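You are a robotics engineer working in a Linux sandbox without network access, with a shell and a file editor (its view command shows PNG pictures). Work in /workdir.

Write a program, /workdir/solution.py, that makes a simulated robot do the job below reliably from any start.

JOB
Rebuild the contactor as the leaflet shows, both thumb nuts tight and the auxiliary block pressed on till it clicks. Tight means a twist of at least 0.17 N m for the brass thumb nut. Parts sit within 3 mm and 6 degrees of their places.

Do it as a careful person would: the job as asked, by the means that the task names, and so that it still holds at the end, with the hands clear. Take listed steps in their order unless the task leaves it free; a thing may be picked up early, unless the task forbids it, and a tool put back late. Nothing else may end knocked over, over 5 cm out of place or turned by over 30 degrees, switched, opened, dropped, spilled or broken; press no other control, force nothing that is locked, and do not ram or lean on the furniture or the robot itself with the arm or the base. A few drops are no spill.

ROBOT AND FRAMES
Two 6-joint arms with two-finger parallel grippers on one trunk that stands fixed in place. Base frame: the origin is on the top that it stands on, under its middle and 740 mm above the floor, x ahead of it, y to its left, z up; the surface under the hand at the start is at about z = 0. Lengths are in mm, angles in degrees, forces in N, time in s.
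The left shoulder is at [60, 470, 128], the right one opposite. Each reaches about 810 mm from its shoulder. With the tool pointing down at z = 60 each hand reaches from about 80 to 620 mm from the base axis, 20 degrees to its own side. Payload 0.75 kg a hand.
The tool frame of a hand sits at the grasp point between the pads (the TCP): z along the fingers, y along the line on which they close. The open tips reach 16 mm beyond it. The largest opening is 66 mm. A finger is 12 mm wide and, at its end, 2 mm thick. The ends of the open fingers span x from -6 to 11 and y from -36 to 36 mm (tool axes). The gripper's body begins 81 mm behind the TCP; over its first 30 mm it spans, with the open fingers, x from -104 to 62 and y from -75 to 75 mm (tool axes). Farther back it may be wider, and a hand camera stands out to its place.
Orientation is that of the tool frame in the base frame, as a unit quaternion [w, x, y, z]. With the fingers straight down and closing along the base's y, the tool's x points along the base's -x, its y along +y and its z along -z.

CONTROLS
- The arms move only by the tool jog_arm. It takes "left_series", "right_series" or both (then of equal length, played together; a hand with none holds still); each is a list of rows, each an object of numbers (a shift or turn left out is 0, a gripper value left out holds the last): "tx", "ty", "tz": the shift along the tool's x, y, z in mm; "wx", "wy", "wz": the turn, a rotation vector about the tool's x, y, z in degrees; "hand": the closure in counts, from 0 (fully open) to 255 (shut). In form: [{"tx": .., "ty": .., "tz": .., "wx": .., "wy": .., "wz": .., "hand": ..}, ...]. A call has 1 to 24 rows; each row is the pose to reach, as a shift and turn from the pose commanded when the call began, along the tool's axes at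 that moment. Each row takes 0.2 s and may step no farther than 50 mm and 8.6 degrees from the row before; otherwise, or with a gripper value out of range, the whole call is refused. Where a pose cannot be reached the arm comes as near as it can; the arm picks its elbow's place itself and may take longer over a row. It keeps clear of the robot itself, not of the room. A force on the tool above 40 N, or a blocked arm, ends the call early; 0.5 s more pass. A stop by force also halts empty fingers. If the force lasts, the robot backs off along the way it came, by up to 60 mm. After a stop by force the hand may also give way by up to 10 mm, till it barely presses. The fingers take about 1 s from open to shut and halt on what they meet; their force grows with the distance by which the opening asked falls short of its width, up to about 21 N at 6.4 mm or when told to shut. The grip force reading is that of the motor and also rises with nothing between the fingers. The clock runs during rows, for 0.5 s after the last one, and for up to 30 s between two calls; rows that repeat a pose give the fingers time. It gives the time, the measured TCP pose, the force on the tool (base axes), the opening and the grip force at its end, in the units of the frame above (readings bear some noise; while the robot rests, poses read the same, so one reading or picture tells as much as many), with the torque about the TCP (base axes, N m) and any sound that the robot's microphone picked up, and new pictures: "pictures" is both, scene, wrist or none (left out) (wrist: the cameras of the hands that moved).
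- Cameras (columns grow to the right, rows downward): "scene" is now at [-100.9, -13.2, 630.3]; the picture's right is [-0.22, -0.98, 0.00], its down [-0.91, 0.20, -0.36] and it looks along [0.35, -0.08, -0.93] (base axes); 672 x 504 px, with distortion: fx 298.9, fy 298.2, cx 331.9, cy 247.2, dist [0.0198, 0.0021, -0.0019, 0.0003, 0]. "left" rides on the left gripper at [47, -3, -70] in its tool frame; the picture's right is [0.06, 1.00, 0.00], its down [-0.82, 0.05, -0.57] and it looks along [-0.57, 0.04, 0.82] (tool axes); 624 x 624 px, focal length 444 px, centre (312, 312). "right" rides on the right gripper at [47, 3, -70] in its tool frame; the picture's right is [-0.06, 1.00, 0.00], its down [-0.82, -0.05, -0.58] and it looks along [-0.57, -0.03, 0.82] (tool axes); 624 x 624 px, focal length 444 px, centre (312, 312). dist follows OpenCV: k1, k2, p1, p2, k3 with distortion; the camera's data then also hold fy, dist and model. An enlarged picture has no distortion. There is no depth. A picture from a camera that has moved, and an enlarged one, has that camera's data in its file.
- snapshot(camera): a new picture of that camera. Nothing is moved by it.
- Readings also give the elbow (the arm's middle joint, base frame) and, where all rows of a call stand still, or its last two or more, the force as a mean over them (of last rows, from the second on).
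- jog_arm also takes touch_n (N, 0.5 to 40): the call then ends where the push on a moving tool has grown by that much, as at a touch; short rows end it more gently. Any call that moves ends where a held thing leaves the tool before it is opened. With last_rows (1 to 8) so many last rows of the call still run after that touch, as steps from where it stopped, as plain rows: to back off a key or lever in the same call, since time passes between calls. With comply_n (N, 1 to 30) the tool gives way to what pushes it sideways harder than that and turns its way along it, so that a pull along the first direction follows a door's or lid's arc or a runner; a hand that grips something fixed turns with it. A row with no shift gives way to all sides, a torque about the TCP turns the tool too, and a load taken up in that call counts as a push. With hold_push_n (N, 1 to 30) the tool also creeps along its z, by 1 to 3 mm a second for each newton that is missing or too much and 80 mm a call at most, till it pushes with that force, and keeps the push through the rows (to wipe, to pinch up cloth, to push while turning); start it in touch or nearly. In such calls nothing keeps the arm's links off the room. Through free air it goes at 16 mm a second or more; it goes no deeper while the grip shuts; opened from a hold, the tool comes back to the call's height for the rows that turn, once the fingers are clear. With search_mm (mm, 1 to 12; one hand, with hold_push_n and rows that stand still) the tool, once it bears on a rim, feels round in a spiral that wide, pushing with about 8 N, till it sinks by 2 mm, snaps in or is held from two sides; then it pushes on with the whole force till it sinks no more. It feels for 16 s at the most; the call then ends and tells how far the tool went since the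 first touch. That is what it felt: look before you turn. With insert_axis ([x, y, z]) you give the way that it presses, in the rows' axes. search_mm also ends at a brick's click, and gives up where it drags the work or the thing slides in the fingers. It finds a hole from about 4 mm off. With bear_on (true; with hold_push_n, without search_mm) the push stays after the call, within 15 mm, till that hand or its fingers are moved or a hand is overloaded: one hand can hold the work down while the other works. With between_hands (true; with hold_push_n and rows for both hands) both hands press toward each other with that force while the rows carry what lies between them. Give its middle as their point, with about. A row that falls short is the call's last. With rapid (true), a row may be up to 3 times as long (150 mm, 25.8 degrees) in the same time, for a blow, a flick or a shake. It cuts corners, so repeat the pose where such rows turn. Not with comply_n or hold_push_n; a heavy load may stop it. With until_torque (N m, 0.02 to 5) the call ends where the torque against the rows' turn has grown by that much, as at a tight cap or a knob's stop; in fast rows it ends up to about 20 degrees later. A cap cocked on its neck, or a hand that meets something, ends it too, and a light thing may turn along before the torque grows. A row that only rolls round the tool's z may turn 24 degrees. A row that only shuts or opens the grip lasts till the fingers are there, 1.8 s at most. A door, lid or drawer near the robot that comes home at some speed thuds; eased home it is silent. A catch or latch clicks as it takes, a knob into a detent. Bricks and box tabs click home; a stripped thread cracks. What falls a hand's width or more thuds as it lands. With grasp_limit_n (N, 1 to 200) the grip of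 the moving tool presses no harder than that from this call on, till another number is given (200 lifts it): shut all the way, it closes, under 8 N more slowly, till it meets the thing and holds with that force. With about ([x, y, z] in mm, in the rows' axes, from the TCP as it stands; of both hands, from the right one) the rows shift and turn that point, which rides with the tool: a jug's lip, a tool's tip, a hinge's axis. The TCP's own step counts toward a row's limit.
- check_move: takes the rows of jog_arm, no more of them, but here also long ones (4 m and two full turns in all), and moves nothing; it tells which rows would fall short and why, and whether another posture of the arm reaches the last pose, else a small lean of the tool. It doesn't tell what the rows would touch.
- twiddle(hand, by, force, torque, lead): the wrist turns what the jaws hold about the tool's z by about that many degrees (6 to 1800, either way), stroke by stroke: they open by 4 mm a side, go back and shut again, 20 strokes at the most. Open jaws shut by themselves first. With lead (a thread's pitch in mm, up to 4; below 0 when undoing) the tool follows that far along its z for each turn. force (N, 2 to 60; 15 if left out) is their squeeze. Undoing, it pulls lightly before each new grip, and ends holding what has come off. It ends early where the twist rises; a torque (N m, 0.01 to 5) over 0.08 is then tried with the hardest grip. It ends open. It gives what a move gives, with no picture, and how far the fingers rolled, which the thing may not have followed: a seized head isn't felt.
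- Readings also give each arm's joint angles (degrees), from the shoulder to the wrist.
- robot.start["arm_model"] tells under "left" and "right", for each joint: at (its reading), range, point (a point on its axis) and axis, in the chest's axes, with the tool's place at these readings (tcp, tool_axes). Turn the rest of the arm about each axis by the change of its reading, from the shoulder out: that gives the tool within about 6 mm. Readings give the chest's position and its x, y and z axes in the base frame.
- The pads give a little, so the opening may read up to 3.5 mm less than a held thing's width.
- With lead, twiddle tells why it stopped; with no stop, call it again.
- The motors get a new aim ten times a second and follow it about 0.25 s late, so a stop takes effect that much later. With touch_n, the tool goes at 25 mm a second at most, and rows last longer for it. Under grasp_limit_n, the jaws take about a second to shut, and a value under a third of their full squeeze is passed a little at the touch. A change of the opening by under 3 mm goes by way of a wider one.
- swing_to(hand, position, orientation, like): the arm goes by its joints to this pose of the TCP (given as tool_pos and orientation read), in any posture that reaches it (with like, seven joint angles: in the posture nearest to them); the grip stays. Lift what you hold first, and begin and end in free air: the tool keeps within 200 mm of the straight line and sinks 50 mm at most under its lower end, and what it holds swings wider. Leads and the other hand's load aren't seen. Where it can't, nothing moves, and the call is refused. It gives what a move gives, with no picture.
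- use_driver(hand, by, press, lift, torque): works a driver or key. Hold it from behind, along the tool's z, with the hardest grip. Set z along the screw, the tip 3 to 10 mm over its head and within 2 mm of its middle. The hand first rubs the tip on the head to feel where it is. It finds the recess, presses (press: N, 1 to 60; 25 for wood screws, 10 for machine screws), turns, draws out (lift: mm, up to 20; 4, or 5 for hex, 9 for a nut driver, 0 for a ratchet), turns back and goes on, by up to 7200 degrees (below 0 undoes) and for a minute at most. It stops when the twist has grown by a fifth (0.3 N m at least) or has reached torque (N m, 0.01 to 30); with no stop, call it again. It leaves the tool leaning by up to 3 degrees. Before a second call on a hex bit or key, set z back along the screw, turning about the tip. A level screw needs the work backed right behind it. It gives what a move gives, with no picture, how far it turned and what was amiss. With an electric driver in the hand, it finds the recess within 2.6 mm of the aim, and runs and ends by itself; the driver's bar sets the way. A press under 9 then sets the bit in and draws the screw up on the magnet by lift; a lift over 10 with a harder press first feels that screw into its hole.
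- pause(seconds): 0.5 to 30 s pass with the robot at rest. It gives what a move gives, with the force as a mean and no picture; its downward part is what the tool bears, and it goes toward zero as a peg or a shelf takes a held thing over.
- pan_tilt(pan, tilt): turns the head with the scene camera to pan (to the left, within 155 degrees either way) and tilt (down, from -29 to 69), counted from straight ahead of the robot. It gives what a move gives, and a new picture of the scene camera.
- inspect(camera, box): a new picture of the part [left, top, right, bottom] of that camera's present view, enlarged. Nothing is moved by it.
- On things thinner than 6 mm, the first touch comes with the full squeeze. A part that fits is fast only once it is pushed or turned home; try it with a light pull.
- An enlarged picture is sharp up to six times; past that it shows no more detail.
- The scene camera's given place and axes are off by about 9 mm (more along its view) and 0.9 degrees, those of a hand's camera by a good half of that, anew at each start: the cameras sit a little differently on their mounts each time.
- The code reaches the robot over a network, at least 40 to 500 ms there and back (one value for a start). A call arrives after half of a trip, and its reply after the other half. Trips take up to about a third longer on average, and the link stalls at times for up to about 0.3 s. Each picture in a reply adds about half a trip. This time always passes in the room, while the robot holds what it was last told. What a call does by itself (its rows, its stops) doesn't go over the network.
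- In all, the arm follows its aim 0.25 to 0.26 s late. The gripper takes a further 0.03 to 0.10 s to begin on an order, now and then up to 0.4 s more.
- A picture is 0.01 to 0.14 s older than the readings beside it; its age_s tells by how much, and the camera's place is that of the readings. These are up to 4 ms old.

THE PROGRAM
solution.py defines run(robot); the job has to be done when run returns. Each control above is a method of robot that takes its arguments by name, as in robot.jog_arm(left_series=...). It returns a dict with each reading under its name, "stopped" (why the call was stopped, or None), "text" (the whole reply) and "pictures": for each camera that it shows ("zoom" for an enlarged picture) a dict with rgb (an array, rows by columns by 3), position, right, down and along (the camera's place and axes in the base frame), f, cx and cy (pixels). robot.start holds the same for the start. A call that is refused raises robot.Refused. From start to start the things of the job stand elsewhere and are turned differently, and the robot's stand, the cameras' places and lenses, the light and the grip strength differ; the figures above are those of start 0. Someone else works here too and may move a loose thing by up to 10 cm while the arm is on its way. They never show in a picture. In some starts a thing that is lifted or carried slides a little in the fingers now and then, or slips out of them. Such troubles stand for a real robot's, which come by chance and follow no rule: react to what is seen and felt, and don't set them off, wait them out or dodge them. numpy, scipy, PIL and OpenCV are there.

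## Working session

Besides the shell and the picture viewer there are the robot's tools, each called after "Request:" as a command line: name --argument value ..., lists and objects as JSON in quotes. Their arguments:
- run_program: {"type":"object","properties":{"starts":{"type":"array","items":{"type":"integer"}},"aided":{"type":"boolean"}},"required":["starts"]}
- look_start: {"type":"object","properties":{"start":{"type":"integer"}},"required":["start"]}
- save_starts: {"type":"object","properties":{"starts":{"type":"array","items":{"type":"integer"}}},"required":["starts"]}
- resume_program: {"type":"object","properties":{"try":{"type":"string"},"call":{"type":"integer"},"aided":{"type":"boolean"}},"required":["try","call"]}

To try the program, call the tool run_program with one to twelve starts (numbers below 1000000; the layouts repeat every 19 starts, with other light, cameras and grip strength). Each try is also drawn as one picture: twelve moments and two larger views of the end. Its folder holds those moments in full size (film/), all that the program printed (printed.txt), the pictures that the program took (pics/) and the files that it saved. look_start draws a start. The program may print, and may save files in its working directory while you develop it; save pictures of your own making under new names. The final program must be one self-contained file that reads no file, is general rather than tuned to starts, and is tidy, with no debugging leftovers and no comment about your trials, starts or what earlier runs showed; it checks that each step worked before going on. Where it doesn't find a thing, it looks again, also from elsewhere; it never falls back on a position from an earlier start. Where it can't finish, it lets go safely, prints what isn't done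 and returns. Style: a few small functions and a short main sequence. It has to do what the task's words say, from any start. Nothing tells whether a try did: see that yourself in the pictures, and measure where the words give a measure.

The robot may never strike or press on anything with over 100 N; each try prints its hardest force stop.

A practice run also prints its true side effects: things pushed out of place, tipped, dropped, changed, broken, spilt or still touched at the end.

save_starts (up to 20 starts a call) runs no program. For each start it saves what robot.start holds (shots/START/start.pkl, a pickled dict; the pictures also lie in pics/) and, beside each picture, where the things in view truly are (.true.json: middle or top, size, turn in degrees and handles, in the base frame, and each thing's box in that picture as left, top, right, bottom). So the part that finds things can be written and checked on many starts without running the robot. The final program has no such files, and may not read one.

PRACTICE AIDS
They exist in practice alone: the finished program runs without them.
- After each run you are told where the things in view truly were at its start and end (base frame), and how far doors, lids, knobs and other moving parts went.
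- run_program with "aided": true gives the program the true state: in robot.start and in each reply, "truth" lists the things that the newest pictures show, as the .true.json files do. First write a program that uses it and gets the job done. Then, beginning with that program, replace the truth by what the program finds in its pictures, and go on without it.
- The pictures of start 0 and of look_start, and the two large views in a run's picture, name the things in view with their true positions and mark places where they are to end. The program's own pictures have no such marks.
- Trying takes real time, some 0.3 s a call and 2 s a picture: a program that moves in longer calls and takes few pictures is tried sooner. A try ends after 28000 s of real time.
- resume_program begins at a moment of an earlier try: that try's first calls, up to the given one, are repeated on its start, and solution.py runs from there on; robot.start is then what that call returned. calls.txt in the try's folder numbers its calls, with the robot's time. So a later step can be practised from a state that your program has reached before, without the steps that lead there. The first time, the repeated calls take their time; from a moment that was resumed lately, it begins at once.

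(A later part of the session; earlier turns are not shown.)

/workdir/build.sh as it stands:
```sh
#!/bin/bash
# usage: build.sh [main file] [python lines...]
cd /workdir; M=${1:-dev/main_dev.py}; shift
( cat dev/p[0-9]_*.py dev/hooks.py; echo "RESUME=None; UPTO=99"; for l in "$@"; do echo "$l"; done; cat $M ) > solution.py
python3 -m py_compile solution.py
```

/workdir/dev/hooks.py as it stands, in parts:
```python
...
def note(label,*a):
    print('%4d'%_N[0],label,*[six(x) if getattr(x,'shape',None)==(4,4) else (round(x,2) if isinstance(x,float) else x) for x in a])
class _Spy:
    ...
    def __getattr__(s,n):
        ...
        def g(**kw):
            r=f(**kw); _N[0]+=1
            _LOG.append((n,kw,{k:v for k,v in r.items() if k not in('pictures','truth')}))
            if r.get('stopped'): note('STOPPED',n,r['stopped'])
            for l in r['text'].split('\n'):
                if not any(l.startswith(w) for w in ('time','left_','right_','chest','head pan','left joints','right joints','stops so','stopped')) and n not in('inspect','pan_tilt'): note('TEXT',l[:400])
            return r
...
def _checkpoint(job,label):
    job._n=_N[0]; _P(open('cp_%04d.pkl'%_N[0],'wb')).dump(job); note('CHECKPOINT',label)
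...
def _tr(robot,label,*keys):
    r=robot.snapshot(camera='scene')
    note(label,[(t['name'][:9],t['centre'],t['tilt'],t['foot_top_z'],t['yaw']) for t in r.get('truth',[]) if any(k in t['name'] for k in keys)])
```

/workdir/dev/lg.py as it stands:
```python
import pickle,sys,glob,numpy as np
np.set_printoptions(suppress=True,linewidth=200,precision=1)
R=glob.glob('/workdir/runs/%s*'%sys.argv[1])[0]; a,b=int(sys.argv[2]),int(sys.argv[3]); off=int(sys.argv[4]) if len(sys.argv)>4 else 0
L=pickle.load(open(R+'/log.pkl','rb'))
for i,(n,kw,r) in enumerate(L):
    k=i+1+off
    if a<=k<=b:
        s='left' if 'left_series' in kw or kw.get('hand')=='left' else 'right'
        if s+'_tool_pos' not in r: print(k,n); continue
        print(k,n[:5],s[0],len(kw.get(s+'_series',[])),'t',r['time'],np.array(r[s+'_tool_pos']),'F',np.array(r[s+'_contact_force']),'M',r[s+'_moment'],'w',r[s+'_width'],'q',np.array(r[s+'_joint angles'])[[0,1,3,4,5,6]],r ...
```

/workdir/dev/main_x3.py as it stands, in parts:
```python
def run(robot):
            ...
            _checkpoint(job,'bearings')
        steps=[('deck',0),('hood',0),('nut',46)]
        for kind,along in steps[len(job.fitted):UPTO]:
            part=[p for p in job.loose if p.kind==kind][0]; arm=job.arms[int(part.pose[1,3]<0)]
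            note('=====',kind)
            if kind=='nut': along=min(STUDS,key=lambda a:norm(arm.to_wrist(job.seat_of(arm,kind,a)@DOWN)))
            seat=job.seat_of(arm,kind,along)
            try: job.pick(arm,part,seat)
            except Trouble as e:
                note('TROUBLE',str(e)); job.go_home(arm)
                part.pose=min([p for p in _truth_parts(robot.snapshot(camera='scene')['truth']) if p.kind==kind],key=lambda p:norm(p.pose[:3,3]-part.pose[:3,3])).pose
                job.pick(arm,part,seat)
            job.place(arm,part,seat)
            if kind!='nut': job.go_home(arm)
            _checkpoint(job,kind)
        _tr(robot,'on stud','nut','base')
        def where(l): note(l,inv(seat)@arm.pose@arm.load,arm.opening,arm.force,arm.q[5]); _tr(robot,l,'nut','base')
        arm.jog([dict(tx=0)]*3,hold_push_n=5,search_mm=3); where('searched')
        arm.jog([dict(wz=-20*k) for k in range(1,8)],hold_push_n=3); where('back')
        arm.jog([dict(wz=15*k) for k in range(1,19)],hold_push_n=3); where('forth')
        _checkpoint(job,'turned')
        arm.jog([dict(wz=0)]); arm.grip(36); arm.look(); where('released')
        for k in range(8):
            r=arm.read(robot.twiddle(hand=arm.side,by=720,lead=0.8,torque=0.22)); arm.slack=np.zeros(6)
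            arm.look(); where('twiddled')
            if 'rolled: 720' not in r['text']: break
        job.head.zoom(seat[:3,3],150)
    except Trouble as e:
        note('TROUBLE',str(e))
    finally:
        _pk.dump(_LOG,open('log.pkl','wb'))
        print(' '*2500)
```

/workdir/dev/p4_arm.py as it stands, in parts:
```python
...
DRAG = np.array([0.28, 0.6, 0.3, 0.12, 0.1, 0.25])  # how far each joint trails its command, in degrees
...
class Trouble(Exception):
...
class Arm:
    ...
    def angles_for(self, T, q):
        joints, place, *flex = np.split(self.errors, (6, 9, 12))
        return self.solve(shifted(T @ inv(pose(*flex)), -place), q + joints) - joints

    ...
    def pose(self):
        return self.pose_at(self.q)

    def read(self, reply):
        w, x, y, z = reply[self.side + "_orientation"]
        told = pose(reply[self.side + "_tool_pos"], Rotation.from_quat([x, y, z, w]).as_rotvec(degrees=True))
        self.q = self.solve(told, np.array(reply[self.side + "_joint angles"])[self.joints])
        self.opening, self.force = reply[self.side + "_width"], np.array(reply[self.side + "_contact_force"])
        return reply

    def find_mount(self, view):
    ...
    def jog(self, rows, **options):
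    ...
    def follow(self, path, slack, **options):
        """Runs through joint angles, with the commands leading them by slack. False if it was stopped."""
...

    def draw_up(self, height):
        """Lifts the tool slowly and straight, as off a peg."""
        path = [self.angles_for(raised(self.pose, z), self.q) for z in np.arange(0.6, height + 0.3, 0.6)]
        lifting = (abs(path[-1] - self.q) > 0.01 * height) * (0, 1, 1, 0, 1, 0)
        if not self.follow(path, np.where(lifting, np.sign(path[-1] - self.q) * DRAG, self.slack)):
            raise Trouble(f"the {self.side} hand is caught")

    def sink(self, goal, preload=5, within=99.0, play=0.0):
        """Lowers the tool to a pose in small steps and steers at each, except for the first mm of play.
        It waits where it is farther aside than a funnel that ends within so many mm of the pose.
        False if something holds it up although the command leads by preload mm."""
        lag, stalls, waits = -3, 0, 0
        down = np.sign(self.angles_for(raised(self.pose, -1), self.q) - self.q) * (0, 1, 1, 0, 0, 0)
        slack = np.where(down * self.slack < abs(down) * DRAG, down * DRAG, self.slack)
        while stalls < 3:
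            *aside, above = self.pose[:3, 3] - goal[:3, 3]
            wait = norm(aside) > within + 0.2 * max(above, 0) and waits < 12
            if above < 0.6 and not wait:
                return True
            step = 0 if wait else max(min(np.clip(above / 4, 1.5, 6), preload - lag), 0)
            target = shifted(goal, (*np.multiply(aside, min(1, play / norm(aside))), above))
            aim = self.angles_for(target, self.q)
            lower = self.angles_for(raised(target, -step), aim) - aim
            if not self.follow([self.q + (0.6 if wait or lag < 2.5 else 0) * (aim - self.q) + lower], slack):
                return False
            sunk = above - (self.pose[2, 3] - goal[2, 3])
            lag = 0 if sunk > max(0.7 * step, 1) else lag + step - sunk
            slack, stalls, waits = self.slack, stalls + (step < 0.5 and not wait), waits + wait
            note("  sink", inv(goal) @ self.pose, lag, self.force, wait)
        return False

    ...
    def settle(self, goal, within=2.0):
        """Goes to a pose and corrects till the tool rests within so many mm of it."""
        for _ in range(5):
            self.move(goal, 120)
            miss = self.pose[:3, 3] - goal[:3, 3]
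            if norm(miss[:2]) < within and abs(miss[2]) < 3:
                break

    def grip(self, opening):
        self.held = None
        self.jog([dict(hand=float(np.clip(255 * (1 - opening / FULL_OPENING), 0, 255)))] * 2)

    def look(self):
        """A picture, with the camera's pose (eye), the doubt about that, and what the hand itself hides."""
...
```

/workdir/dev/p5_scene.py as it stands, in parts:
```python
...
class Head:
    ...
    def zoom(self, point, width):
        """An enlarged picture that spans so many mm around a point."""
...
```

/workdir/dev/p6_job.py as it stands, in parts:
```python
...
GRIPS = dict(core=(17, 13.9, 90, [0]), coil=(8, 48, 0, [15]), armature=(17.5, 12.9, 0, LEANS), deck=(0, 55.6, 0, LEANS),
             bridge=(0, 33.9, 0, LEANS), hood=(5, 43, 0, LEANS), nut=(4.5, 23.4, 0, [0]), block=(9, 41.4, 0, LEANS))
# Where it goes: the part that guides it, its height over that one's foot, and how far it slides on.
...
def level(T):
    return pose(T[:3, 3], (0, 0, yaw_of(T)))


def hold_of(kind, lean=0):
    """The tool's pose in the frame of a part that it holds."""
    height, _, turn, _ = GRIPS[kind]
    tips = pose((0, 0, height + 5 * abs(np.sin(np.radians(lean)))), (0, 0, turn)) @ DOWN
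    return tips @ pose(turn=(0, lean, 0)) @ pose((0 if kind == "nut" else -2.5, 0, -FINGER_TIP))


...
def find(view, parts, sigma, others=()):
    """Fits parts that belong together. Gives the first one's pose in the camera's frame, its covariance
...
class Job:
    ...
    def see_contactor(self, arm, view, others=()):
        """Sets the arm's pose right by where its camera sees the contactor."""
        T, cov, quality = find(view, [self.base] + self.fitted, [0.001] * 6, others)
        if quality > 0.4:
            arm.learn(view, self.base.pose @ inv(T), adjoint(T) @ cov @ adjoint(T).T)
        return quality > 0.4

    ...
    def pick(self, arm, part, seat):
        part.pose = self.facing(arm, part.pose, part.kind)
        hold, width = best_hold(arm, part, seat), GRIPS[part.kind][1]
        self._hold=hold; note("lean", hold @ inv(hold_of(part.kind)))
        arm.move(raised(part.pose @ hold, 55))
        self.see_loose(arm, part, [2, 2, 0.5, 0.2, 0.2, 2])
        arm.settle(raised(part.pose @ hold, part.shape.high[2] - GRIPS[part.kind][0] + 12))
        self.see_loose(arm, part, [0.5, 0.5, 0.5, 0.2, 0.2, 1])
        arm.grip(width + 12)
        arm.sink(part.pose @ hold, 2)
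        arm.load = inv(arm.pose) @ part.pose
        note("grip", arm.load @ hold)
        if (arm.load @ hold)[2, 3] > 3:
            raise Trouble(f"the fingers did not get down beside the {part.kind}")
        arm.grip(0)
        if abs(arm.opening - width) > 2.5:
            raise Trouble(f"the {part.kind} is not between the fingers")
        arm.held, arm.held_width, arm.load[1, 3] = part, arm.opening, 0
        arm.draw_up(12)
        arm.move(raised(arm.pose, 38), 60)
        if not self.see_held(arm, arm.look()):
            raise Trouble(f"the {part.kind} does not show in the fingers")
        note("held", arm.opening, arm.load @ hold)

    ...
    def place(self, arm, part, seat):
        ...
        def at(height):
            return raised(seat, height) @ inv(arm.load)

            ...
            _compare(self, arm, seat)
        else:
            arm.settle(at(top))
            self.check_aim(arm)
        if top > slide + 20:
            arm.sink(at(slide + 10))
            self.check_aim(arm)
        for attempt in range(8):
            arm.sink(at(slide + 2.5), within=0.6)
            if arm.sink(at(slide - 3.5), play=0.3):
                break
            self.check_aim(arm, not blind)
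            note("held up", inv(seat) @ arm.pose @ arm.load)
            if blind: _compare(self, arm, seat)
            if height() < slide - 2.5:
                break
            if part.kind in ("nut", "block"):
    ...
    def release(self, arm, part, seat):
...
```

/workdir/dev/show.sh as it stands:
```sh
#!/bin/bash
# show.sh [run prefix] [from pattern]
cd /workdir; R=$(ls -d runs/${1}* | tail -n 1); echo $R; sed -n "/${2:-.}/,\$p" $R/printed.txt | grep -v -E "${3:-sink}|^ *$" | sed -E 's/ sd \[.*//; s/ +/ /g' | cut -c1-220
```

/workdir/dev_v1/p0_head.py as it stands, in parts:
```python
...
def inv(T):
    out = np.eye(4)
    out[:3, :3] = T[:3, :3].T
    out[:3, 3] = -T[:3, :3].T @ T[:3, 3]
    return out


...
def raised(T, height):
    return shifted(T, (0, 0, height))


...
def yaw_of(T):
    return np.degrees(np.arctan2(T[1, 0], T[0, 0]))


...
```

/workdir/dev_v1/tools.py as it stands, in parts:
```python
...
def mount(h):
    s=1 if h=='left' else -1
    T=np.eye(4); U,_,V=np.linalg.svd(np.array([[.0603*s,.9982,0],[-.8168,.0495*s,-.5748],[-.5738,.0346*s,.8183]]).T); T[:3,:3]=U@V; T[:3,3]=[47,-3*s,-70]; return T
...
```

```bash
cd /workdir; python3 - <<'E'
p=open('dev/p4_arm.py').read()
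a=p.index('    def draw_up('); b=p.index('    def sink(')
p=p[:a]+'''    def draw_up(self, height, twist=0):
        """Lifts the tool slowly and straight, as out of a socket, and rolls it on the way."""
        steps = np.arange(1, 21) / 20
        path = [self.angles_for(raised(self.pose, t * height) @ pose(turn=(0, 0, t * twist)), self.q) for t in steps]
        lifting = (abs(path[-1] - self.q) > 0.01 * height) * (0, 1, 1, 0, 1, 0)
        if not self.follow(path, np.where(lifting, np.sign(path[-1] - self.q) * DRAG, self.slack)):
            raise Trouble(f"the {self.side} hand is caught")

'''+p[b:]
open('dev/p4_arm.py','w').write(p)
p=open('dev/p6_job.py').read()
p=p.replace('''        arm.draw_up(12)
''','''        _tr(self.robot,'gripped',part.kind,'housing')
        arm.draw_up(10, 100 if part.kind == "nut" else 0)
        _tr(self.robot,'drawn',part.kind,'housing'); note('force',arm.force)
''').replace("(0 if kind == \"nut\" else -2.5, 0","(-0.7 if kind == \"nut\" else -2.5, 0").replace("nut=(4.5, 23.4","nut=(3.5, 23.4")
p=p.replace('''            arm.sink(at(slide + 2.5), within=0.6)''','''            arm.sink(at(slide + 4), within=0.6)''')
open('dev/p6_job.py','w').write(p)
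p=open('dev/main_x3.py').read()
a=p.index("        _tr(robot,'on stud'"); b=p.index("    except Trouble as e:\n        note('TROUBLE',str(e))\n    finally")
p=p[:a]+'''        _tr(robot,'on stud','nut','base')
        job.release(arm,part,seat); _tr(robot,'released','nut','base')
        part.pose=raised(seat,(inv(seat)@part.pose)[2,3]); goal=part.pose@hold_of('nut')
        arm.grip(36); arm.settle(raised(goal,20)); job.see_contactor(arm,arm.look()); arm.sink(raised(goal,0),2,within=.6)
        def where(l):
            v=arm.look(); job.see_contactor(arm,v); T,_,q=find(v,[part],[1,1,2,.3,.3,.01],[job.base]+job.fitted[:-1]); part.pose=v.eye@T
            note(l,'tool',inv(seat@hold_of('nut'))@arm.pose,'nut in tool',(arm.mount@T)[:3,3],'nut',(inv(seat)@part.pose)[:3,3],arm.opening,arm.force,arm.q[5]); _tr(robot,l,'nut','base')
        where('ready'); _checkpoint(job,'ready')
        for k in range(12):
            r=arm.read(robot.twiddle(hand=arm.side,by=360,lead=0.8,torque=0.22)); arm.slack=np.zeros(6)
            where('twiddled')
            if 'rolled: 360' not in r['text']: break
        job.head.zoom(seat[:3,3],150)
'''+p[b:]
open('dev/main_x3.py','w').write(p)
p=open('dev/hooks.py').read()
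p=p.replace("if not any(l.startswith(w) for w in ('time',","if not any(l.startswith(w) for w in ('taken','time',")
open('dev/hooks.py','w').write(p)
E
./build.sh dev/main_x3.py
```

```text
(no output)
```

Request:
run_program --starts '[3]' --aided true

```text
start 3: the program ran to its end; ended at 366 s after 215 calls; force stops 0; side effects: ct aux is still touched; picture: runs/020_start3/film.png
truly, at the start (base frame, mm): contactor base middle [158.0, 60.0, 57.0], turned -75.0 degrees; iron core middle [40.0, 226.0, 28.0], turned -84.0 degrees; yellow coil middle [112.0, 219.0, 21.0], turned -98.0 degrees; red armature middle [188.0, 231.0, 31.0], turned -94.0 degrees; brown contact deck middle [70.0, -180.0, 16.0], turned -90.0 degrees; grey arc hood middle [160.0, -185.0, 25.0], turned -97.0 degrees; copper contact bridge middle [41.0, 322.0, 15.0], turned -85.0 degrees; copper contact bridge middle [113.0, 322.0, 15.0], turned -102.0 degrees; copper contact bridge middle [185.0, 321.0, 15.0], turned -81.0 degrees; brass thumb nut middle [63.0, -282.0, 18.0], turned -93.0 degrees; brass thumb nut middle [125.0, -285.0, 18.0], turned -93.0 degrees; white auxiliary block middle [205.0, -281.0, 27.0], turned -85.0 degrees; magnet board middle [113.0, 274.0, 5.0], turned -90.0 degrees; housing board middle [136.0, -216.0, 9.0], turned -93.0 degrees; contactor leaflet middle [461.0, 98.0, 133.0], turned -95.0 degrees
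truly, at the end (base frame, mm): contactor base middle [159.0, 60.0, 57.0], turned -75.0 degrees; iron core middle [40.0, 226.0, 28.0], turned -84.0 degrees; yellow coil middle [112.0, 219.0, 21.0], turned -98.0 degrees; red armature middle [188.0, 231.0, 31.0], turned -94.0 degrees; brown contact deck middle [159.0, 60.0, 76.0], turned -75.0 degrees; grey arc hood middle [159.0, 60.0, 95.0], turned -75.0 degrees; copper contact bridge middle [41.0, 322.0, 15.0], turned -85.0 degrees; copper contact bridge middle [113.0, 322.0, 15.0], turned -102.0 degrees; copper contact bridge middle [185.0, 321.0, 15.0], turned -81.0 degrees; brass thumb nut middle [171.0, 15.0, 114.0], turned -65.0 degrees; brass thumb nut middle [103.0, -330.0, 18.0], turned -141.0 degrees; white auxiliary block middle [160.0, -387.0, 27.0], turned -134.0 degrees; magnet board middle [113.0, 274.0, 5.0], turned -90.0 degrees; contactor leaflet middle [461.0, 98.0, 133.0], turned -95.0 degrees; housing board middle [163.0, -293.0, 9.0], turned -142.0 degrees
```

```bash
cd /workdir; dev/show.sh 0 "===== nut" "sink|fit base" | tail -n 85
```

```text
runs/020_start3
 148 ===== nut
 148 lean [0. 0. 0. 0. 0. 0.]
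 150 fit nut 0.92 [-0.91 0.76 -1.02 -0.06 -0.17 -0.04]
 152 fit nut 0.77 [ 0.21 -0.46 0.6 -0.05 -0.23 0.09]
 163 grip [-0.07 -0.91 0.21 0.14 0. 0.09]
 165 gripped [('brass thu', [64.0, -282.0, 18.0], 1, [10.0, 25.0], -93.0), ('brass thu', [126.0, -285.0, 18.0], 0, [10.0, 25.0], -93.0), ('housing b', [137.0, -215.0, 9.0], 0, [0.0, 18.0], -93.0)]
 167 drawn [('brass thu', [63.0, -280.0, 29.0], 1, [21.0, 37.0], 170.0), ('brass thu', [103.0, -330.0, 18.0], 0, [10.0, 25.0], -141.0), ('housing b', [163.0, -293.0, 9.0], 0, [0.0, 18.0], -142.0)]
 167 force [ 0.6 0.2 -2.7]
 169 fit nut 0.62 [ 0.73 0.29 0.75 -0.18 -1.95 -0.54]
 169 held 22.4 [-0. -0.32 -0.51 -0.04 1.95 0.63]
 172 fit nut 0.77 [ 0.29 -0.15 0.06 -1.16 -0.37 -0.22]
 172 load [ 0.17 -0.56 -0.57 -1.2 2.32 0.86]
 188 fit nut 0.74 [ 0.47 0.02 0.1 0.27 -2.24 -0.17]
 188 load [-0.13 -0.5 -0.62 -0.95 4.56 1. ]
 188 seen [-0.13 0.05 6.4 -0.04 -1.64 -0.38]
 188 CHECKPOINT nut
 189 on stud [('contactor', [158.0, 60.0, 57.0], 0, [0.0, 113.0], -75.0), ('brass thu', [170.0, 15.0, 114.0], 0, [107.0, 122.0], -99.0), ('brass thu', [103.0, -330.0, 18.0], 0, [10.0, 25.0], -141.0)]
 194 fit nut 0.86 [ 0.14 -0.29 0.4 0.01 -0.36 0.11]
 194 seated [-0.01 -0.24 6.8 -0.03 -1.99 -0.28] 0.86
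 195 released [('contactor', [158.0, 60.0, 57.0], 0, [0.0, 113.0], -75.0), ('brass thu', [170.0, 15.0, 114.0], 0, [107.0, 122.0], -99.0), ('brass thu', [103.0, -330.0, 18.0], 0, [10.0, 25.0], -141.0)]
 210 fit nut 0.69 [-0.4 0.01 -0.58 0.06 -0.13 0. ]
 210 ready tool [ 0.34 0.75 -6.43 0.01 -0.1 0.17] nut in tool [-0.01 -0.76 19.7 ] nut [-0.4 0.01 6.23] 36.2 [-0.6 2.1 2.7] 5.52
 211 ready [('contactor', [158.0, 60.0, 57.0], 0, [0.0, 113.0], -75.0), ('brass thu', [170.0, 15.0, 114.0], 0, [107.0, 122.0], -99.0), ('brass thu', [103.0, -330.0, 18.0], 0, [10.0, 25.0], -141.0)]
 211 CHECKPOINT ready
 212 TEXT fingers rolled: 332.0
 212 TEXT strokes: 5
 213 fit nut 0.71 [-0.05 -0.06 0.2 0.05 0.05 -0. ]
 213 twiddled tool [ 0.76 -4.05 -6.68 1.16 1.79 170.74] nut in tool [ 1.4 -3.53 19.82] nut [-0.45 -0.05 6.43] 66.2 [0.9 1.2 0.9] 175.34
 214 twiddled [('contactor', [159.0, 60.0, 57.0], 0, [0.0, 113.0], -75.0), ('brass thu', [171.0, 15.0, 114.0], 0, [106.0, 121.0], -65.0), ('brass thu', [103.0, -330.0, 18.0], 0, [10.0, 25.0], -141.0)]
```

```bash
cd /workdir; python3 - <<'E'
import pickle
L=pickle.load(open('/workdir/runs/020_start3/log.pkl','rb'))
print(L[211][2]['text']); print([k for k in L[211][2]]); print(L[210][2].get('time'),L[209][2]['right_joint angles'])
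E
python3 dev/lg.py 020 163 169; ls runs/020_start3/fits/*.jpg | tail -n 3
```

```text
time: 363.5
left_tool_pos: [196.0, 269.0, 202.5]
left_orientation: [-0.009, 0.725, 0.688, 0.023]
left_contact_force: [0.5, 0.7, 0.2]
left_mean force: [-0.02, 0.05, -0.05]
left_moment: [-0.02, 0.03, 0.0]
left_width: 65.9
left_finger_force: 0.0
left_joint angles: [57.8, -20.8, 0.0, 116.0, -2.3, 86.3, -35.1]
left_elbow: [35.5, 515.4, 429.9]
right_tool_pos: [180.0, 11.5, 128.1]
right_orientation: [0.018, 0.758, 0.652, -0.001]
right_contact_force: [0.4, 0.5, 0.9]
right_mean force: [-0.14, 0.39, 0.6]
right_moment: [0.01, 0.03, 0.02]
right_width: 66.2
right_finger_force: 0.1
right_joint angles: [76.6, 30.1, 0.0, 65.6, -1.6, 85.5, 175.3]
right_elbow: [108.4, -272.8, 358.8]
chest position: [0.1, 0.1, 128.0]
chest axes: [[1.0, 0.0, 0.0], [0.0, 1.0, 0.0], [0.0, 0.0, 1.0]]
head pan, tilt: [0.0, 68.0]
fingers rolled: 332.0
strokes: 5
['stopped', 'text', 'time', 'left_tool_pos', 'left_orientation', 'left_contact_force', 'left_mean force', 'left_moment', 'left_width', 'left_finger_force', 'left_joint angles', 'left_elbow', 'right_tool_pos', 'right_orientation', 'right_contact_force', 'right_mean force', 'right_moment', 'right_width', 'right_finger_force', 'right_joint angles', 'right_elbow', 'chest position', 'chest axes', 'head pan, tilt', 'fingers rolled', 'strokes']
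None [77.2, 29.3, 0.0, 66.8, -1.5, 84.0, 5.6]
163 jog_a r 1 t 232.3 [  71.  -282.3   29.9] F [-1.3  1.5  1.8] M [-0.06, -0.01, -0.04] w 35.1 q [ 87.6 -16.9 149.4  -1.2  48.4   3.5] 
164 jog_a r 2 t 233.7 [  71.4 -282.1   29.6] F [-1.   3.7  1.8] M [-0.05, 0.03, -0.1] w 23.6 q [ 87.4 -16.9 149.5  -1.1  48.1   3.3] 
165 snapshot
166 jog_a r 20 t 239.1 [  72.3 -282.5   41.6] F [ 0.6  0.2 -2.7] M [0.04, -0.04, 0.08] w 22.4 q [ 87.5 -19.2 148.5  -1.5  51.3 103.2] 
167 snapshot
168 jog_a r 5 t 241.3 [  72.6 -283.6   80.7] F [ 0.4 -0.3 -2.6] M [0.02, -0.03, 0.04] w 22.4 q [ 87.4 -25.3 144.   -1.3  61.9 103.3] 
169 jog_a r 1 t 242.3 [  72.5 -283.5   81.1] F [ 0.   1.  -2.6] M [0.05, -0.03, -0.01] w 22.4 q [ 87.4 -25.3 143.9  -1.3  61.9 103.3] 
runs/020_start3/fits/0199.jpg
runs/020_start3/fits/0210.jpg
runs/020_start3/fits/0213.jpg
```

```bash
cd /workdir; tail -n 8 runs/020_start3/calls.txt; python3 - <<'E'
p=open('dev/p4_arm.py').read()
a=p.index('    def draw_up('); b=p.index('    def sink(')
p=p[:a]+'''    def draw_up(self, height):
        """Lifts the tool slowly and straight, as out of a socket."""
        path = [self.angles_for(raised(self.pose, z), self.q) for z in np.arange(1, height + 0.5)]
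        lifting = (abs(path[-1] - self.q) > 0.01 * height) * (0, 1, 1, 0, 1, 0)
        if not self.follow(path, np.where(lifting, np.sign(path[-1] - self.q) * DRAG, self.slack)):
            raise Trouble(f"the {self.side} hand is caught")

'''+p[b:]
open('dev/p4_arm.py','w').write(p)
p=open('dev/p6_job.py').read()
p=p.replace('arm.draw_up(10, 100 if part.kind == "nut" else 0)','arm.draw_up(12)').replace("nut=(3.5, 23.4","nut=(7.5, 23.4")
open('dev/p6_job.py','w').write(p)
p=open('dev/main_x3.py').read()
p=p.replace("by=360","by=720").replace("if 'rolled: 360' not in r['text']: break","if r['stopped']: break").replace("range(12)","range(7)")
p=p.replace("where('twiddled')","note('t',r['time']); where('twiddled')")
open('dev/main_x3.py','w').write(p)
E
./build.sh dev/main_x3.py
```

```text
208 291.8 s jog_arm
209 292.8 s jog_arm
210 293.8 s jog_arm
211 294.6 s snapshot
212 363.5 s twiddle
213 364.5 s jog_arm
214 365.5 s snapshot
215 365.9 s inspect
```

Request:
run_program --starts '[3]' --aided true

```text
start 3: the program ran to its end; ended at 549 s after 229 calls; force stops 0; side effects: ct nut is still touched; picture: runs/021_start3/film.png
truly, at the start (base frame, mm): contactor base middle [158.0, 60.0, 57.0], turned -75.0 degrees; iron core middle [40.0, 226.0, 28.0], turned -84.0 degrees; yellow coil middle [112.0, 219.0, 21.0], turned -98.0 degrees; red armature middle [188.0, 231.0, 31.0], turned -94.0 degrees; brown contact deck middle [70.0, -180.0, 16.0], turned -90.0 degrees; grey arc hood middle [160.0, -185.0, 25.0], turned -97.0 degrees; copper contact bridge middle [41.0, 322.0, 15.0], turned -85.0 degrees; copper contact bridge middle [113.0, 322.0, 15.0], turned -102.0 degrees; copper contact bridge middle [185.0, 321.0, 15.0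], turned -81.0 degrees; brass thumb nut middle [63.0, -282.0, 18.0], turned -93.0 degrees; brass thumb nut middle [125.0, -285.0, 18.0], turned -93.0 degrees; white auxiliary block middle [205.0, -281.0, 27.0], turned -85.0 degrees; magnet board middle [113.0, 274.0, 5.0], turned -90.0 degrees; housing board middle [136.0, -216.0, 9.0], turned -93.0 degrees; contactor leaflet middle [461.0, 98.0, 133.0], turned -95.0 degrees
truly, at the end (base frame, mm): contactor base middle [160.0, 60.0, 57.0], turned -76.0 degrees; iron core middle [40.0, 226.0, 28.0], turned -84.0 degrees; yellow coil middle [112.0, 219.0, 21.0], turned -98.0 degrees; red armature middle [188.0, 231.0, 31.0], turned -94.0 degrees; brown contact deck middle [160.0, 60.0, 76.0], turned -76.0 degrees; grey arc hood middle [160.0, 60.0, 95.0], turned -75.0 degrees; copper contact bridge middle [41.0, 322.0, 15.0], turned -85.0 degrees; copper contact bridge middle [113.0, 322.0, 15.0], turned -102.0 degrees; copper contact bridge middle [185.0, 321.0, 15.0], turned -81.0 degrees; brass thumb nut middle [171.0, 15.0, 112.0], turned -147.0 degrees; brass thumb nut middle [125.0, -285.0, 18.0], turned -93.0 degrees; white auxiliary block middle [205.0, -281.0, 27.0], turned -85.0 degrees; magnet board middle [113.0, 274.0, 5.0], turned -90.0 degrees; housing board middle [136.0, -216.0, 9.0], turned -93.0 degrees; contactor leaflet middle [461.0, 98.0, 133.0], turned -95.0 degrees
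```

```bash
cd /workdir; dev/show.sh 0 "===== nut" "sink|fit " | sed -E "s/, \('brass thu', \[1[0-9.]*, -[23].*//" | tail -n 85
```

```text
runs/021_start3
 158 ===== nut
 158 lean [0. 0. 0. 0. 0. 0.]
 171 grip [ 0.04 1.38 -0.23 -0.24 -0.19 -0.07]
 173 gripped [('brass thu', [64.0, -282.0, 18.0], 0, [10.0, 25.0], -93.0)
 175 drawn [('brass thu', [63.0, -283.0, 31.0], 0, [24.0, 39.0], -93.0)
 175 force [-0.6 0.6 -3.2]
 177 held 22.2 [ 0.5 -0.39 -1.57 -0.03 1.7 -0.64]
 180 load [ 0.51 -0.38 -1.66 -0.48 1.99 -0.87]
 192 load [ 0.38 -0.42 -1.7 -0.54 3.76 -1.43]
 192 seen [ 0.3 0.29 6.45 -0.22 -1.23 0.61]
 192 CHECKPOINT nut
 193 on stud [('contactor', [158.0, 60.0, 57.0], 0, [0.0, 113.0], -75.0), ('brass thu', [170.0, 16.0, 114.0], 0, [107.0, 122.0], -105.0)
 197 seated [ 0.31 0.08 6.43 -0.43 -1.57 0.68] 0.84
 198 released [('contactor', [158.0, 60.0, 57.0], 0, [0.0, 113.0], -75.0), ('brass thu', [170.0, 16.0, 114.0], 0, [107.0, 122.0], -105.0)
 215 ready tool [-0.71 0.41 -9.41 -0.19 -0.15 0.1 ] nut in tool [ 1.42 -0.57 26.57] nut [-0.05 0.07 6.33] 36.0 [0.4 3.9 0.7] 5.17
 216 ready [('contactor', [158.0, 60.0, 57.0], 0, [0.0, 113.0], -75.0), ('brass thu', [170.0, 16.0, 114.0], 0, [107.0, 122.0], -105.0)
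 216 CHECKPOINT ready
 217 TEXT fingers rolled: 663.0
 217 TEXT strokes: 5
 217 t 366.1
 218 twiddled tool [ 1.28 -1.62 -3.41 -1.59 2.25 147.06] nut in tool [ 1.35 -0.22 22.42] nut [-0.7 -0.06 4.55] 65.5 [ 0.6 2.8 -0.3] 152.06
 219 twiddled [('contactor', [158.0, 59.0, 57.0], 0, [0.0, 113.0], -75.0), ('brass thu', [170.0, 15.0, 113.0], 0, [105.0, 120.0], -45.0)
 220 TEXT fingers rolled: 240.0
 220 TEXT strokes: 3
 220 t 431.5
 221 twiddled tool [ 0.68 -1.67 -0.89 -3.02 2.55 150.06] nut in tool [ 0.42 -0.54 20.05] nut [-0.7 0.15 4.4 ] 66.0 [1.2 3.7 1.7] 154.65
 222 twiddled [('contactor', [159.0, 59.0, 57.0], 0, [0.0, 113.0], -75.0), ('brass thu', [171.0, 15.0, 112.0], 0, [105.0, 120.0], 80.0)
 223 TEXT fingers rolled: 224.0
 223 TEXT strokes: 4
 223 t 508.5
 224 twiddled tool [ -0.33 -3.37 0.58 -2.66 3.32 171.58] nut in tool [ 1.78 -4.47 19.39] nut [-2.68 -2.1 3.78] 66.0 [ 0. -0.4 0.7] 175.27
 225 twiddled [('contactor', [159.0, 62.0, 57.0], 0, [0.0, 113.0], -75.0), ('brass thu', [171.0, 18.0, 112.0], 0, [104.0, 119.0], -145.0)
 226 STOPPED twiddle the arm has no room for the strokes
 226 TEXT fingers rolled: 3.0
 226 TEXT strokes: 3
 226 t 546.3
 227 twiddled tool [ -0.24 -0.87 1.79 -0.78 2.69 122.78] nut in tool [ 2.49 -0.03 19.22] nut [-2.09 -1.98 2.58] 22.5 [0.1 1.3 0.2] 126.21
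 228 twiddled [('contactor', [160.0, 60.0, 57.0], 0, [0.0, 113.0], -76.0), ('brass thu', [171.0, 15.0, 112.0], 0, [104.0, 119.0], -147.0)
```

```bash
cd /workdir; python3 - <<'E'
p=open('dev/p4_arm.py').read()
b=p.index('    def grip(')
p=p[:b]+'''    def roll(self, angle, step=22, **options):
        """Turns the wrist alone, by so many degrees a row. False if it was stopped."""
        count, aim = int(abs(angle) / step) + 1, self.q + self.slack + (0, 0, 0, 0, 0, angle)
        stopped = self.jog([dict(wz=angle * (k + 1) / count) for k in range(count)], **options)["stopped"]
        if not stopped:
            self.slack = aim - self.q
        return not stopped

'''+p[b:]
p=p.replace('''np.array(reply[self.side + "_contact_force"])
''','''np.array(reply[self.side + "_contact_force"])
        self.twist = told[:3, 2] @ reply[self.side + "_moment"]
''')
open('dev/p4_arm.py','w').write(p)
p=open('dev/main_x3.py').read()
a=p.index("        for k in range(7)"); b=p.index("        job.head.zoom(seat")
p=p[:a]+'''        arm.sink(raised(goal,-1),3)
        for k in range(20):
            arm.roll(-90-arm.q[5]); where('back'); arm.grip(0); note('shut',arm.opening,arm.twist,arm.force)
            ok=arm.roll(180,12,until_torque=0.12); note('rolled',arm.q[5],arm.twist,arm.opening,arm.force,arm.slack)
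            if not ok and (inv(seat)@part.pose)[2,3]<1.5: break
            arm.grip(34)
            goal=level(part.pose); goal=pose(goal[:3,3],(0,0,yaw_of(seat)))@hold_of('nut')
            if arm.pose[2,3]-goal[2,3]>1.5:
                arm.roll(-arm.q[5]+5); arm.sink(raised(goal,-1),3,within=1)
        _checkpoint(job,'seated')
        for k in range(14):
            arm.roll(3); note('test',arm.q[5],arm.slack[5],arm.twist,arm.opening,arm.force); _tr(robot,'test','nut','base')
        arm.grip(34); where('end')
'''+p[b:]
open('dev/main_x3.py','w').write(p)
p=open('dev/hooks.py').read()
p=p.replace("note(label,[(t['name'][:9],t['centre'],t['tilt'],t['foot_top_z'],t['yaw']) for t in r.get('truth',[]) if any(k in t['name'] for k in keys)])",
"note(label,'TRUE',' | '.join('%s %d %d foot %d tilt %d yaw %d'%(t['name'].split()[-1],*t['centre'][:2],t['foot_top_z'][0],t['tilt'],t['yaw']) for t in r.get('truth',[]) if any(k in t['name'] for k in keys)))")
open('dev/hooks.py','w').write(p)
E
./build.sh dev/main_x3.py
```

```text
(no output)
```

Request:
run_program --starts '[3]' --aided true

```text
start 3: the program ran to its end; ended at 619 s after 437 calls; force stops 0; side effects: none; picture: runs/022_start3/film.png
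truly, at the start (base frame, mm): contactor base middle [158.0, 60.0, 57.0], turned -75.0 degrees; iron core middle [40.0, 226.0, 28.0], turned -84.0 degrees; yellow coil middle [112.0, 219.0, 21.0], turned -98.0 degrees; red armature middle [188.0, 231.0, 31.0], turned -94.0 degrees; brown contact deck middle [70.0, -180.0, 16.0], turned -90.0 degrees; grey arc hood middle [160.0, -185.0, 25.0], turned -97.0 degrees; copper contact bridge middle [41.0, 322.0, 15.0], turned -85.0 degrees; copper contact bridge middle [113.0, 322.0, 15.0], turned -102.0 degrees; copper contact bridge middle [185.0, 321.0, 15.0], turned -81.0 degrees; brass thumb nut middle [63.0, -282.0, 18.0], turned -93.0 degrees; brass thumb nut middle [125.0, -285.0, 18.0], turned -93.0 degrees; white auxiliary block middle [205.0, -281.0, 27.0], turned -85.0 degrees; magnet board middle [113.0, 274.0, 5.0], turned -90.0 degrees; housing board middle [136.0, -216.0, 9.0], turned -93.0 degrees; contactor leaflet middle [461.0, 98.0, 133.0], turned -95.0 degrees
truly, at the end (base frame, mm): contactor base middle [148.0, 92.0, 57.0], turned -87.0 degrees; iron core middle [41.0, 227.0, 28.0], turned -84.0 degrees; yellow coil middle [113.0, 220.0, 21.0], turned -98.0 degrees; red armature middle [189.0, 233.0, 31.0], turned -94.0 degrees; brown contact deck middle [148.0, 92.0, 76.0], turned -87.0 degrees; grey arc hood middle [149.0, 92.0, 94.0], turned -87.0 degrees; copper contact bridge middle [40.0, 322.0, 15.0], turned -85.0 degrees; copper contact bridge middle [113.0, 323.0, 15.0], turned -102.0 degrees; copper contact bridge middle [185.0, 323.0, 15.0], turned -81.0 degrees; brass thumb nut middle [151.0, 46.0, 109.0], turned -129.0 degrees; brass thumb nut middle [125.0, -285.0, 18.0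], turned -93.0 degrees; white auxiliary block middle [206.0, -281.0, 27.0], turned -85.0 degrees; magnet board middle [113.0, 275.0, 5.0], turned -90.0 degrees; housing board middle [137.0, -216.0, 9.0], turned -93.0 degrees; contactor leaflet middle [461.0, 98.0, 133.0], turned -95.0 degrees
```

```bash
cd /workdir; dev/show.sh 0 " ready " "sink|fit " | sed -E "s/\| nut 12. -28.*//; s/back tool \[[^]]*\]//" | tail -n 105
```

```text
 291 back TRUE base 160 59 foot 0 tilt 0 yaw -75 | nut 172 15 foot 106 tilt 0 yaw -105 
 292 shut 22.6 0.07 [0.3 3.2 1.1]
 293 rolled 89.93 -0.08 22.6 [-0.8 0.7 0.4] [-0.34 0.61 -0.14 0.37 0.41 -0.63]
 296  nut in tool [-0.18 0.73 21.29] nut [-0.08 0.1 5.43] 34.7 [0.3 2.8 1.4] -89.34
 297 back TRUE base 160 59 foot 0 tilt 0 yaw -75 | nut 172 14 foot 106 tilt 0 yaw 75 
 298 shut 22.6 0.04 [-0.5 1.3 0.8]
 299 rolled 89.98 -0.06 22.6 [-0.6 1.6 0.3] [-0.3 0.58 -0.11 0.52 0.08 -1. ]
 302  nut in tool [-0.76 -0.48 22.08] nut [-0.11 0.01 4.91] 34.6 [-1.1 -1.2 -0.7] -89.14
 303 back TRUE base 160 58 foot 0 tilt 0 yaw -75 | nut 172 14 foot 105 tilt 0 yaw -105 
 304 shut 22.3 0.11 [0.6 1.7 2.1]
 305 rolled 89.48 -0.06 22.3 [-0.9 -3.8 0.5] [-0.31 0.56 -0.09 0.33 -0.28 -1.08]
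 308  nut in tool [-0.05 -0.03 22.95] nut [-0.12 0.03 4.46] 34.3 [ 0.4 -0.1 -0.5] -89.4
 309 back TRUE base 160 58 foot 0 tilt 0 yaw -75 | nut 172 14 foot 105 tilt 0 yaw 76 
 310 shut 22.5 0.01 [-0.8 0.8 1.8]
 311 rolled 89.92 -0.07 22.5 [ 0.2 -2.2 -0.5] [-0.37 0.5 0.01 0.47 -0.56 -1.41]
 314  nut in tool [-0.27 0.98 23.57] nut [-0.1 0.06 4.08] 34.5 [0. 2.2 0.5] -89.51
 315 back TRUE base 160 58 foot 0 tilt 0 yaw -75 | nut 172 14 foot 104 tilt 0 yaw -104 
 316 shut 22.2 -0.0 [0.1 0.3 0.7]
 317 rolled 89.74 -0.07 22.6 [-1. -2.3 0.4] [-0.4 0.54 -0.06 0.44 -0.29 -1.48]
 320  nut in tool [ 0.16 0.3 24. ] nut [-0.2 0.15 3.83] 34.1 [0.2 1.4 1. ] -89.41
 321 back TRUE base 160 58 foot 0 tilt 0 yaw -75 | nut 172 14 foot 104 tilt 0 yaw 76 
 322 shut 22.5 0.01 [ 0.2 -0.2 -0.4]
 323 rolled 89.92 -0.08 22.4 [ 0.2 -1. -0.7] [-0.37 0.63 -0.19 0.36 -0.61 -1.98]
 326  nut in tool [-0.14 0.96 24.43] nut [-0.26 0.15 3.45] 34.4 [-0.5 0.4 0.4] -89.38
 327 back TRUE base 160 58 foot 0 tilt 0 yaw -75 | nut 172 14 foot 104 tilt 0 yaw -105 
 328 shut 22.5 0.07 [-0.5 1.4 0.1]
 329 rolled 89.87 -0.08 22.5 [ 0.7 -1.8 -0.3] [-0.43 0.68 -0.27 0.37 -0.7 -2.17]
 332  nut in tool [ 0.29 0.48 24.65] nut [-0.3 0.27 3.13] 34.3 [ 0.6 2.1 -0.1] -89.81
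 333 back TRUE base 160 59 foot 0 tilt 0 yaw -75 | nut 172 14 foot 103 tilt 0 yaw 75 
 334 shut 22.6 0.0 [-0.7 -0.7 -0.2]
 335 rolled 89.43 -0.07 22.6 [ 0.1 -1.6 0.1] [-0.43 0.74 -0.37 0.4 -0.88 -1.91]
 338  nut in tool [ 0.17 0.37 25.08] nut [-0.31 0.27 2.71] 34.5 [0.2 1.9 0.5] -89.08
 339 back TRUE base 160 58 foot 0 tilt 0 yaw -75 | nut 172 14 foot 103 tilt 0 yaw -104 
 340 shut 22.3 0.06 [0.6 1. 0.3]
 341 rolled 89.84 -0.09 22.4 [-0.4 -0.6 0.6] [-0.44 0.85 -0.56 0.6 -0.56 -2.14]
 353  nut in tool [ 3.21 -1.19 19.55] nut [-0.28 0.18 2.2 ] 34.4 [-1.2 -4. -1. ] -89.72
 354 back TRUE base 160 58 foot 0 tilt 0 yaw -75 | nut 172 14 foot 102 tilt 0 yaw 76 
 355 shut 22.6 0.03 [0.9 0.7 1.8]
 356 STOPPED jog_arm stopped in row 16 (right hand): the torque grew by the amount asked; the commanded pose is now the measured one
 356 rolled 88.26 0.17 22.6 [0.1 2.5 1.9] [0. 0. 0. 0. 0. 0.]
 359  nut in tool [-2.7 -0.15 18.56] nut [ 0.97 -4.86 1.89] 33.6 [0.8 2.4 0.1] -90.21
 360 back TRUE base 157 59 foot 0 tilt 0 yaw -78 | nut 167 14 foot 102 tilt 0 yaw -103 
 361 shut 22.3 0.0 [0.9 1.9 0.3]
 362 STOPPED jog_arm stopped in row 3 (right hand): the torque grew by the amount asked; the commanded pose is now the measured one
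 362 rolled -63.59 0.23 21.6 [1.4 2.4 1.7] [0. 0. 0. 0. 0. 0.]
 365  nut in tool [-3.76 -1.81 16.12] nut [ 0.03 -9.29 4.15] 34.3 [0. 2. 0.8] -90.0
 366 back TRUE base 155 63 foot 0 tilt 0 yaw -82 | nut 161 17 foot 102 tilt 0 yaw -116 
 367 shut 21.2 0.01 [-1.1 -1.4 0.3]
 368 STOPPED jog_arm stopped in row 3 (right hand): the torque grew by the amount asked; the commanded pose is now the measured one
 368 rolled -83.04 0.17 20.0 [-0.1 1.8 -0.4] [0. 0. 0. 0. 0. 0.]
 371  nut in tool [-8.09 -0.83 17.65] nut [ 0.98 -14.33 2.04] 33.8 [0.4 2.8 0.7] -89.73
 372 back TRUE base 153 62 foot 0 tilt 0 yaw -86 | nut 157 16 foot 102 tilt 0 yaw -128 
 373 shut 0.1 0.03 [1.2 2.6 0.5]
 374 rolled 89.09 -0.12 0.1 [1.2 0.5 2.9] [-0.07 0.12 -0.16 -0.27 -0.4 0.64]
 377  nut in tool [-10.19 -2.54 18.22] nut [ -0.19 -13.58 1.89] 33.9 [0. 2.5 1.1] -89.16
 378 back TRUE base 149 90 foot 0 tilt 0 yaw -87 | nut 152 45 foot 102 tilt 0 yaw -129 
 379 shut 0.0 0.03 [1.3 1.4 1.2]
 380 rolled 90.07 -0.03 0.0 [-1.2 -2.5 -0.6] [-0.22 0.18 -0.17 -0.44 -0.25 0.19]
 383  nut in tool [-9.05 -0.64 19.4 ] nut [ 2.1 -12.28 1.24] 34.0 [ 0.6 -1.7 0.5] -89.43
 384 back TRUE base 149 91 foot 0 tilt 0 yaw -87 | nut 151 45 foot 102 tilt 0 yaw -129 
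 385 shut 0.0 0.06 [-0.1 0.7 -0.4]
 386 rolled 89.71 -0.05 0.0 [ 0. -1.4 -0.6] [-0.19 0.19 -0.24 -0.35 0.16 0.12]
 389  nut in tool [-8.07 1.61 19.91] nut [ 4.47 -11.4 0.42] 34.1 [-0.1 2. 0.2] -89.1
 390 back TRUE base 148 91 foot 0 tilt 0 yaw -87 | nut 151 45 foot 102 tilt 0 yaw -129 
 391 shut 0.0 0.08 [ 0.1 -0.5 -1. ]
 392 rolled 89.99 -0.04 0.0 [-0.2 -5.8 -0.8] [-0.14 0.08 -0.01 -0.34 -0.19 -0.46]
 395  nut in tool [-8.09 2.07 20.55] nut [ 4.45 -12.02 0.12] 33.9 [-0.3 -0.7 0.3] -89.55
 396 back TRUE base 148 92 foot 0 tilt 0 yaw -87 | nut 151 46 foot 102 tilt 0 yaw -129 
 397 shut 0.0 0.04 [0.5 1.4 1. ]
 398 rolled 89.46 -0.02 0.0 [ 0.6 0.1 -0.1] [-0.08 0.11 -0.02 -0.57 -0.11 -0.09]
 401  nut in tool [-8.31 2.68 21.15] nut [ 5.14 -11.74 -0.68] 33.8 [0.5 0.7 0.2] -89.83
 402 back TRUE base 148 92 foot 0 tilt 0 yaw -87 | nut 151 46 foot 102 tilt 0 yaw -129 
 403 shut 0.0 0.05 [ 0.8 0. -0.6]
 404 rolled 89.59 -0.04 0.0 [1.1 1.1 0.6] [-0.04 0.05 -0.02 -0.58 0.06 -0.25]
 405 CHECKPOINT seated
 406 test 92.48 0.19 -0.05 33.7 [-0.6 -4. -0.8]
 407 test TRUE base 148 92 foot 0 tilt 0 yaw -87 | nut 151 46 foot 102 tilt 0 yaw -129 
 408 test 95.63 0.05 -0.05 33.7 [-0.2 -0.5 0.2]
 409 test TRUE base 148 92 foot 0 tilt 0 yaw -87 | nut 151 46 foot 102 tilt 0 yaw -129 
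 410 test 98.63 0.04 -0.06 33.7 [-1.4 -4.3 -1. ]
 411 test TRUE base 148 92 foot 0 tilt 0 yaw -87 | nut 151 46 foot 102 tilt 0 yaw -129 
 412 test 101.59 0.08 -0.07 33.7 [-0.1 -4.3 -0.7]
 413 test TRUE base 148 92 foot 0 tilt 0 yaw -87 | nut 151 46 foot 102 tilt 0 yaw -129 
 414 test 104.8 -0.13 -0.07 33.7 [ 0.5 -0.6 0.2]
 415 test TRUE base 148 92 foot 0 tilt 0 yaw -87 | nut 151 46 foot 102 tilt 0 yaw -129 
 416 test 107.87 -0.2 -0.07 33.7 [-0.2 0.3 0.2]
 417 test TRUE base 148 92 foot 0 tilt 0 yaw -87 | nut 151 46 foot 102 tilt 0 yaw -129 
 418 test 110.5 0.18 -0.04 33.7 [ 0.5 -1.1 -0.3]
 419 test TRUE base 148 92 foot 0 tilt 0 yaw -87 | nut 151 46 foot 102 tilt 0 yaw -129 
 420 test 113.72 -0.05 -0.04 33.7 [-0.6 -0.5 0. ]
 421 test TRUE base 148 92 foot 0 tilt 0 yaw -87 | nut 151 46 foot 102 tilt 0 yaw -129 
 422 test 116.54 0.14 -0.07 33.7 [ 0.4 -1. 0. ]
 423 test TRUE base 148 92 foot 0 tilt 0 yaw -87 | nut 151 46 foot 102 tilt 0 yaw -129 
 424 test 119.75 -0.07 -0.01 33.7 [ 0.4 -1.2 0. ]
 425 test TRUE base 148 92 foot 0 tilt 0 yaw -87 | nut 151 46 foot 102 tilt 0 yaw -129 
 426 test 122.57 0.11 -0.1 33.7 [0.9 2.8 0.2]
 427 test TRUE base 148 92 foot 0 tilt 0 yaw -87 | nut 151 46 foot 102 tilt 0 yaw -129 
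 428 test 125.3 0.37 -0.08 33.7 [1.3 4.1 0.2]
 429 test TRUE base 148 92 foot 0 tilt 0 yaw -87 | nut 151 46 foot 102 tilt 0 yaw -129 
 430 test 128.75 -0.07 -0.02 33.7 [ 0.3 -2. -0.6]
 431 test TRUE base 148 92 foot 0 tilt 0 yaw -87 | nut 151 46 foot 102 tilt 0 yaw -129 
 432 test 131.72 -0.04 -0.02 33.7 [ 0.2 -2.1 -2. ]
 433 test TRUE base 148 92 foot 0 tilt 0 yaw -87 | nut 151 46 foot 102 tilt 0 yaw -129 
 435 end tool [ 4.79 3.11 4.72 0.87 1.51 126.52] nut in tool [ 7.27 -6.11 19.93] nut [ 5.08 -12.86 -1. ] 33.7 [-0.7 -1.3 -0.7] 131.73
 436 end TRUE base 148 92 foot 0 tilt 0 yaw -87 | nut 151 46 foot 102 tilt 0 yaw -129 
```

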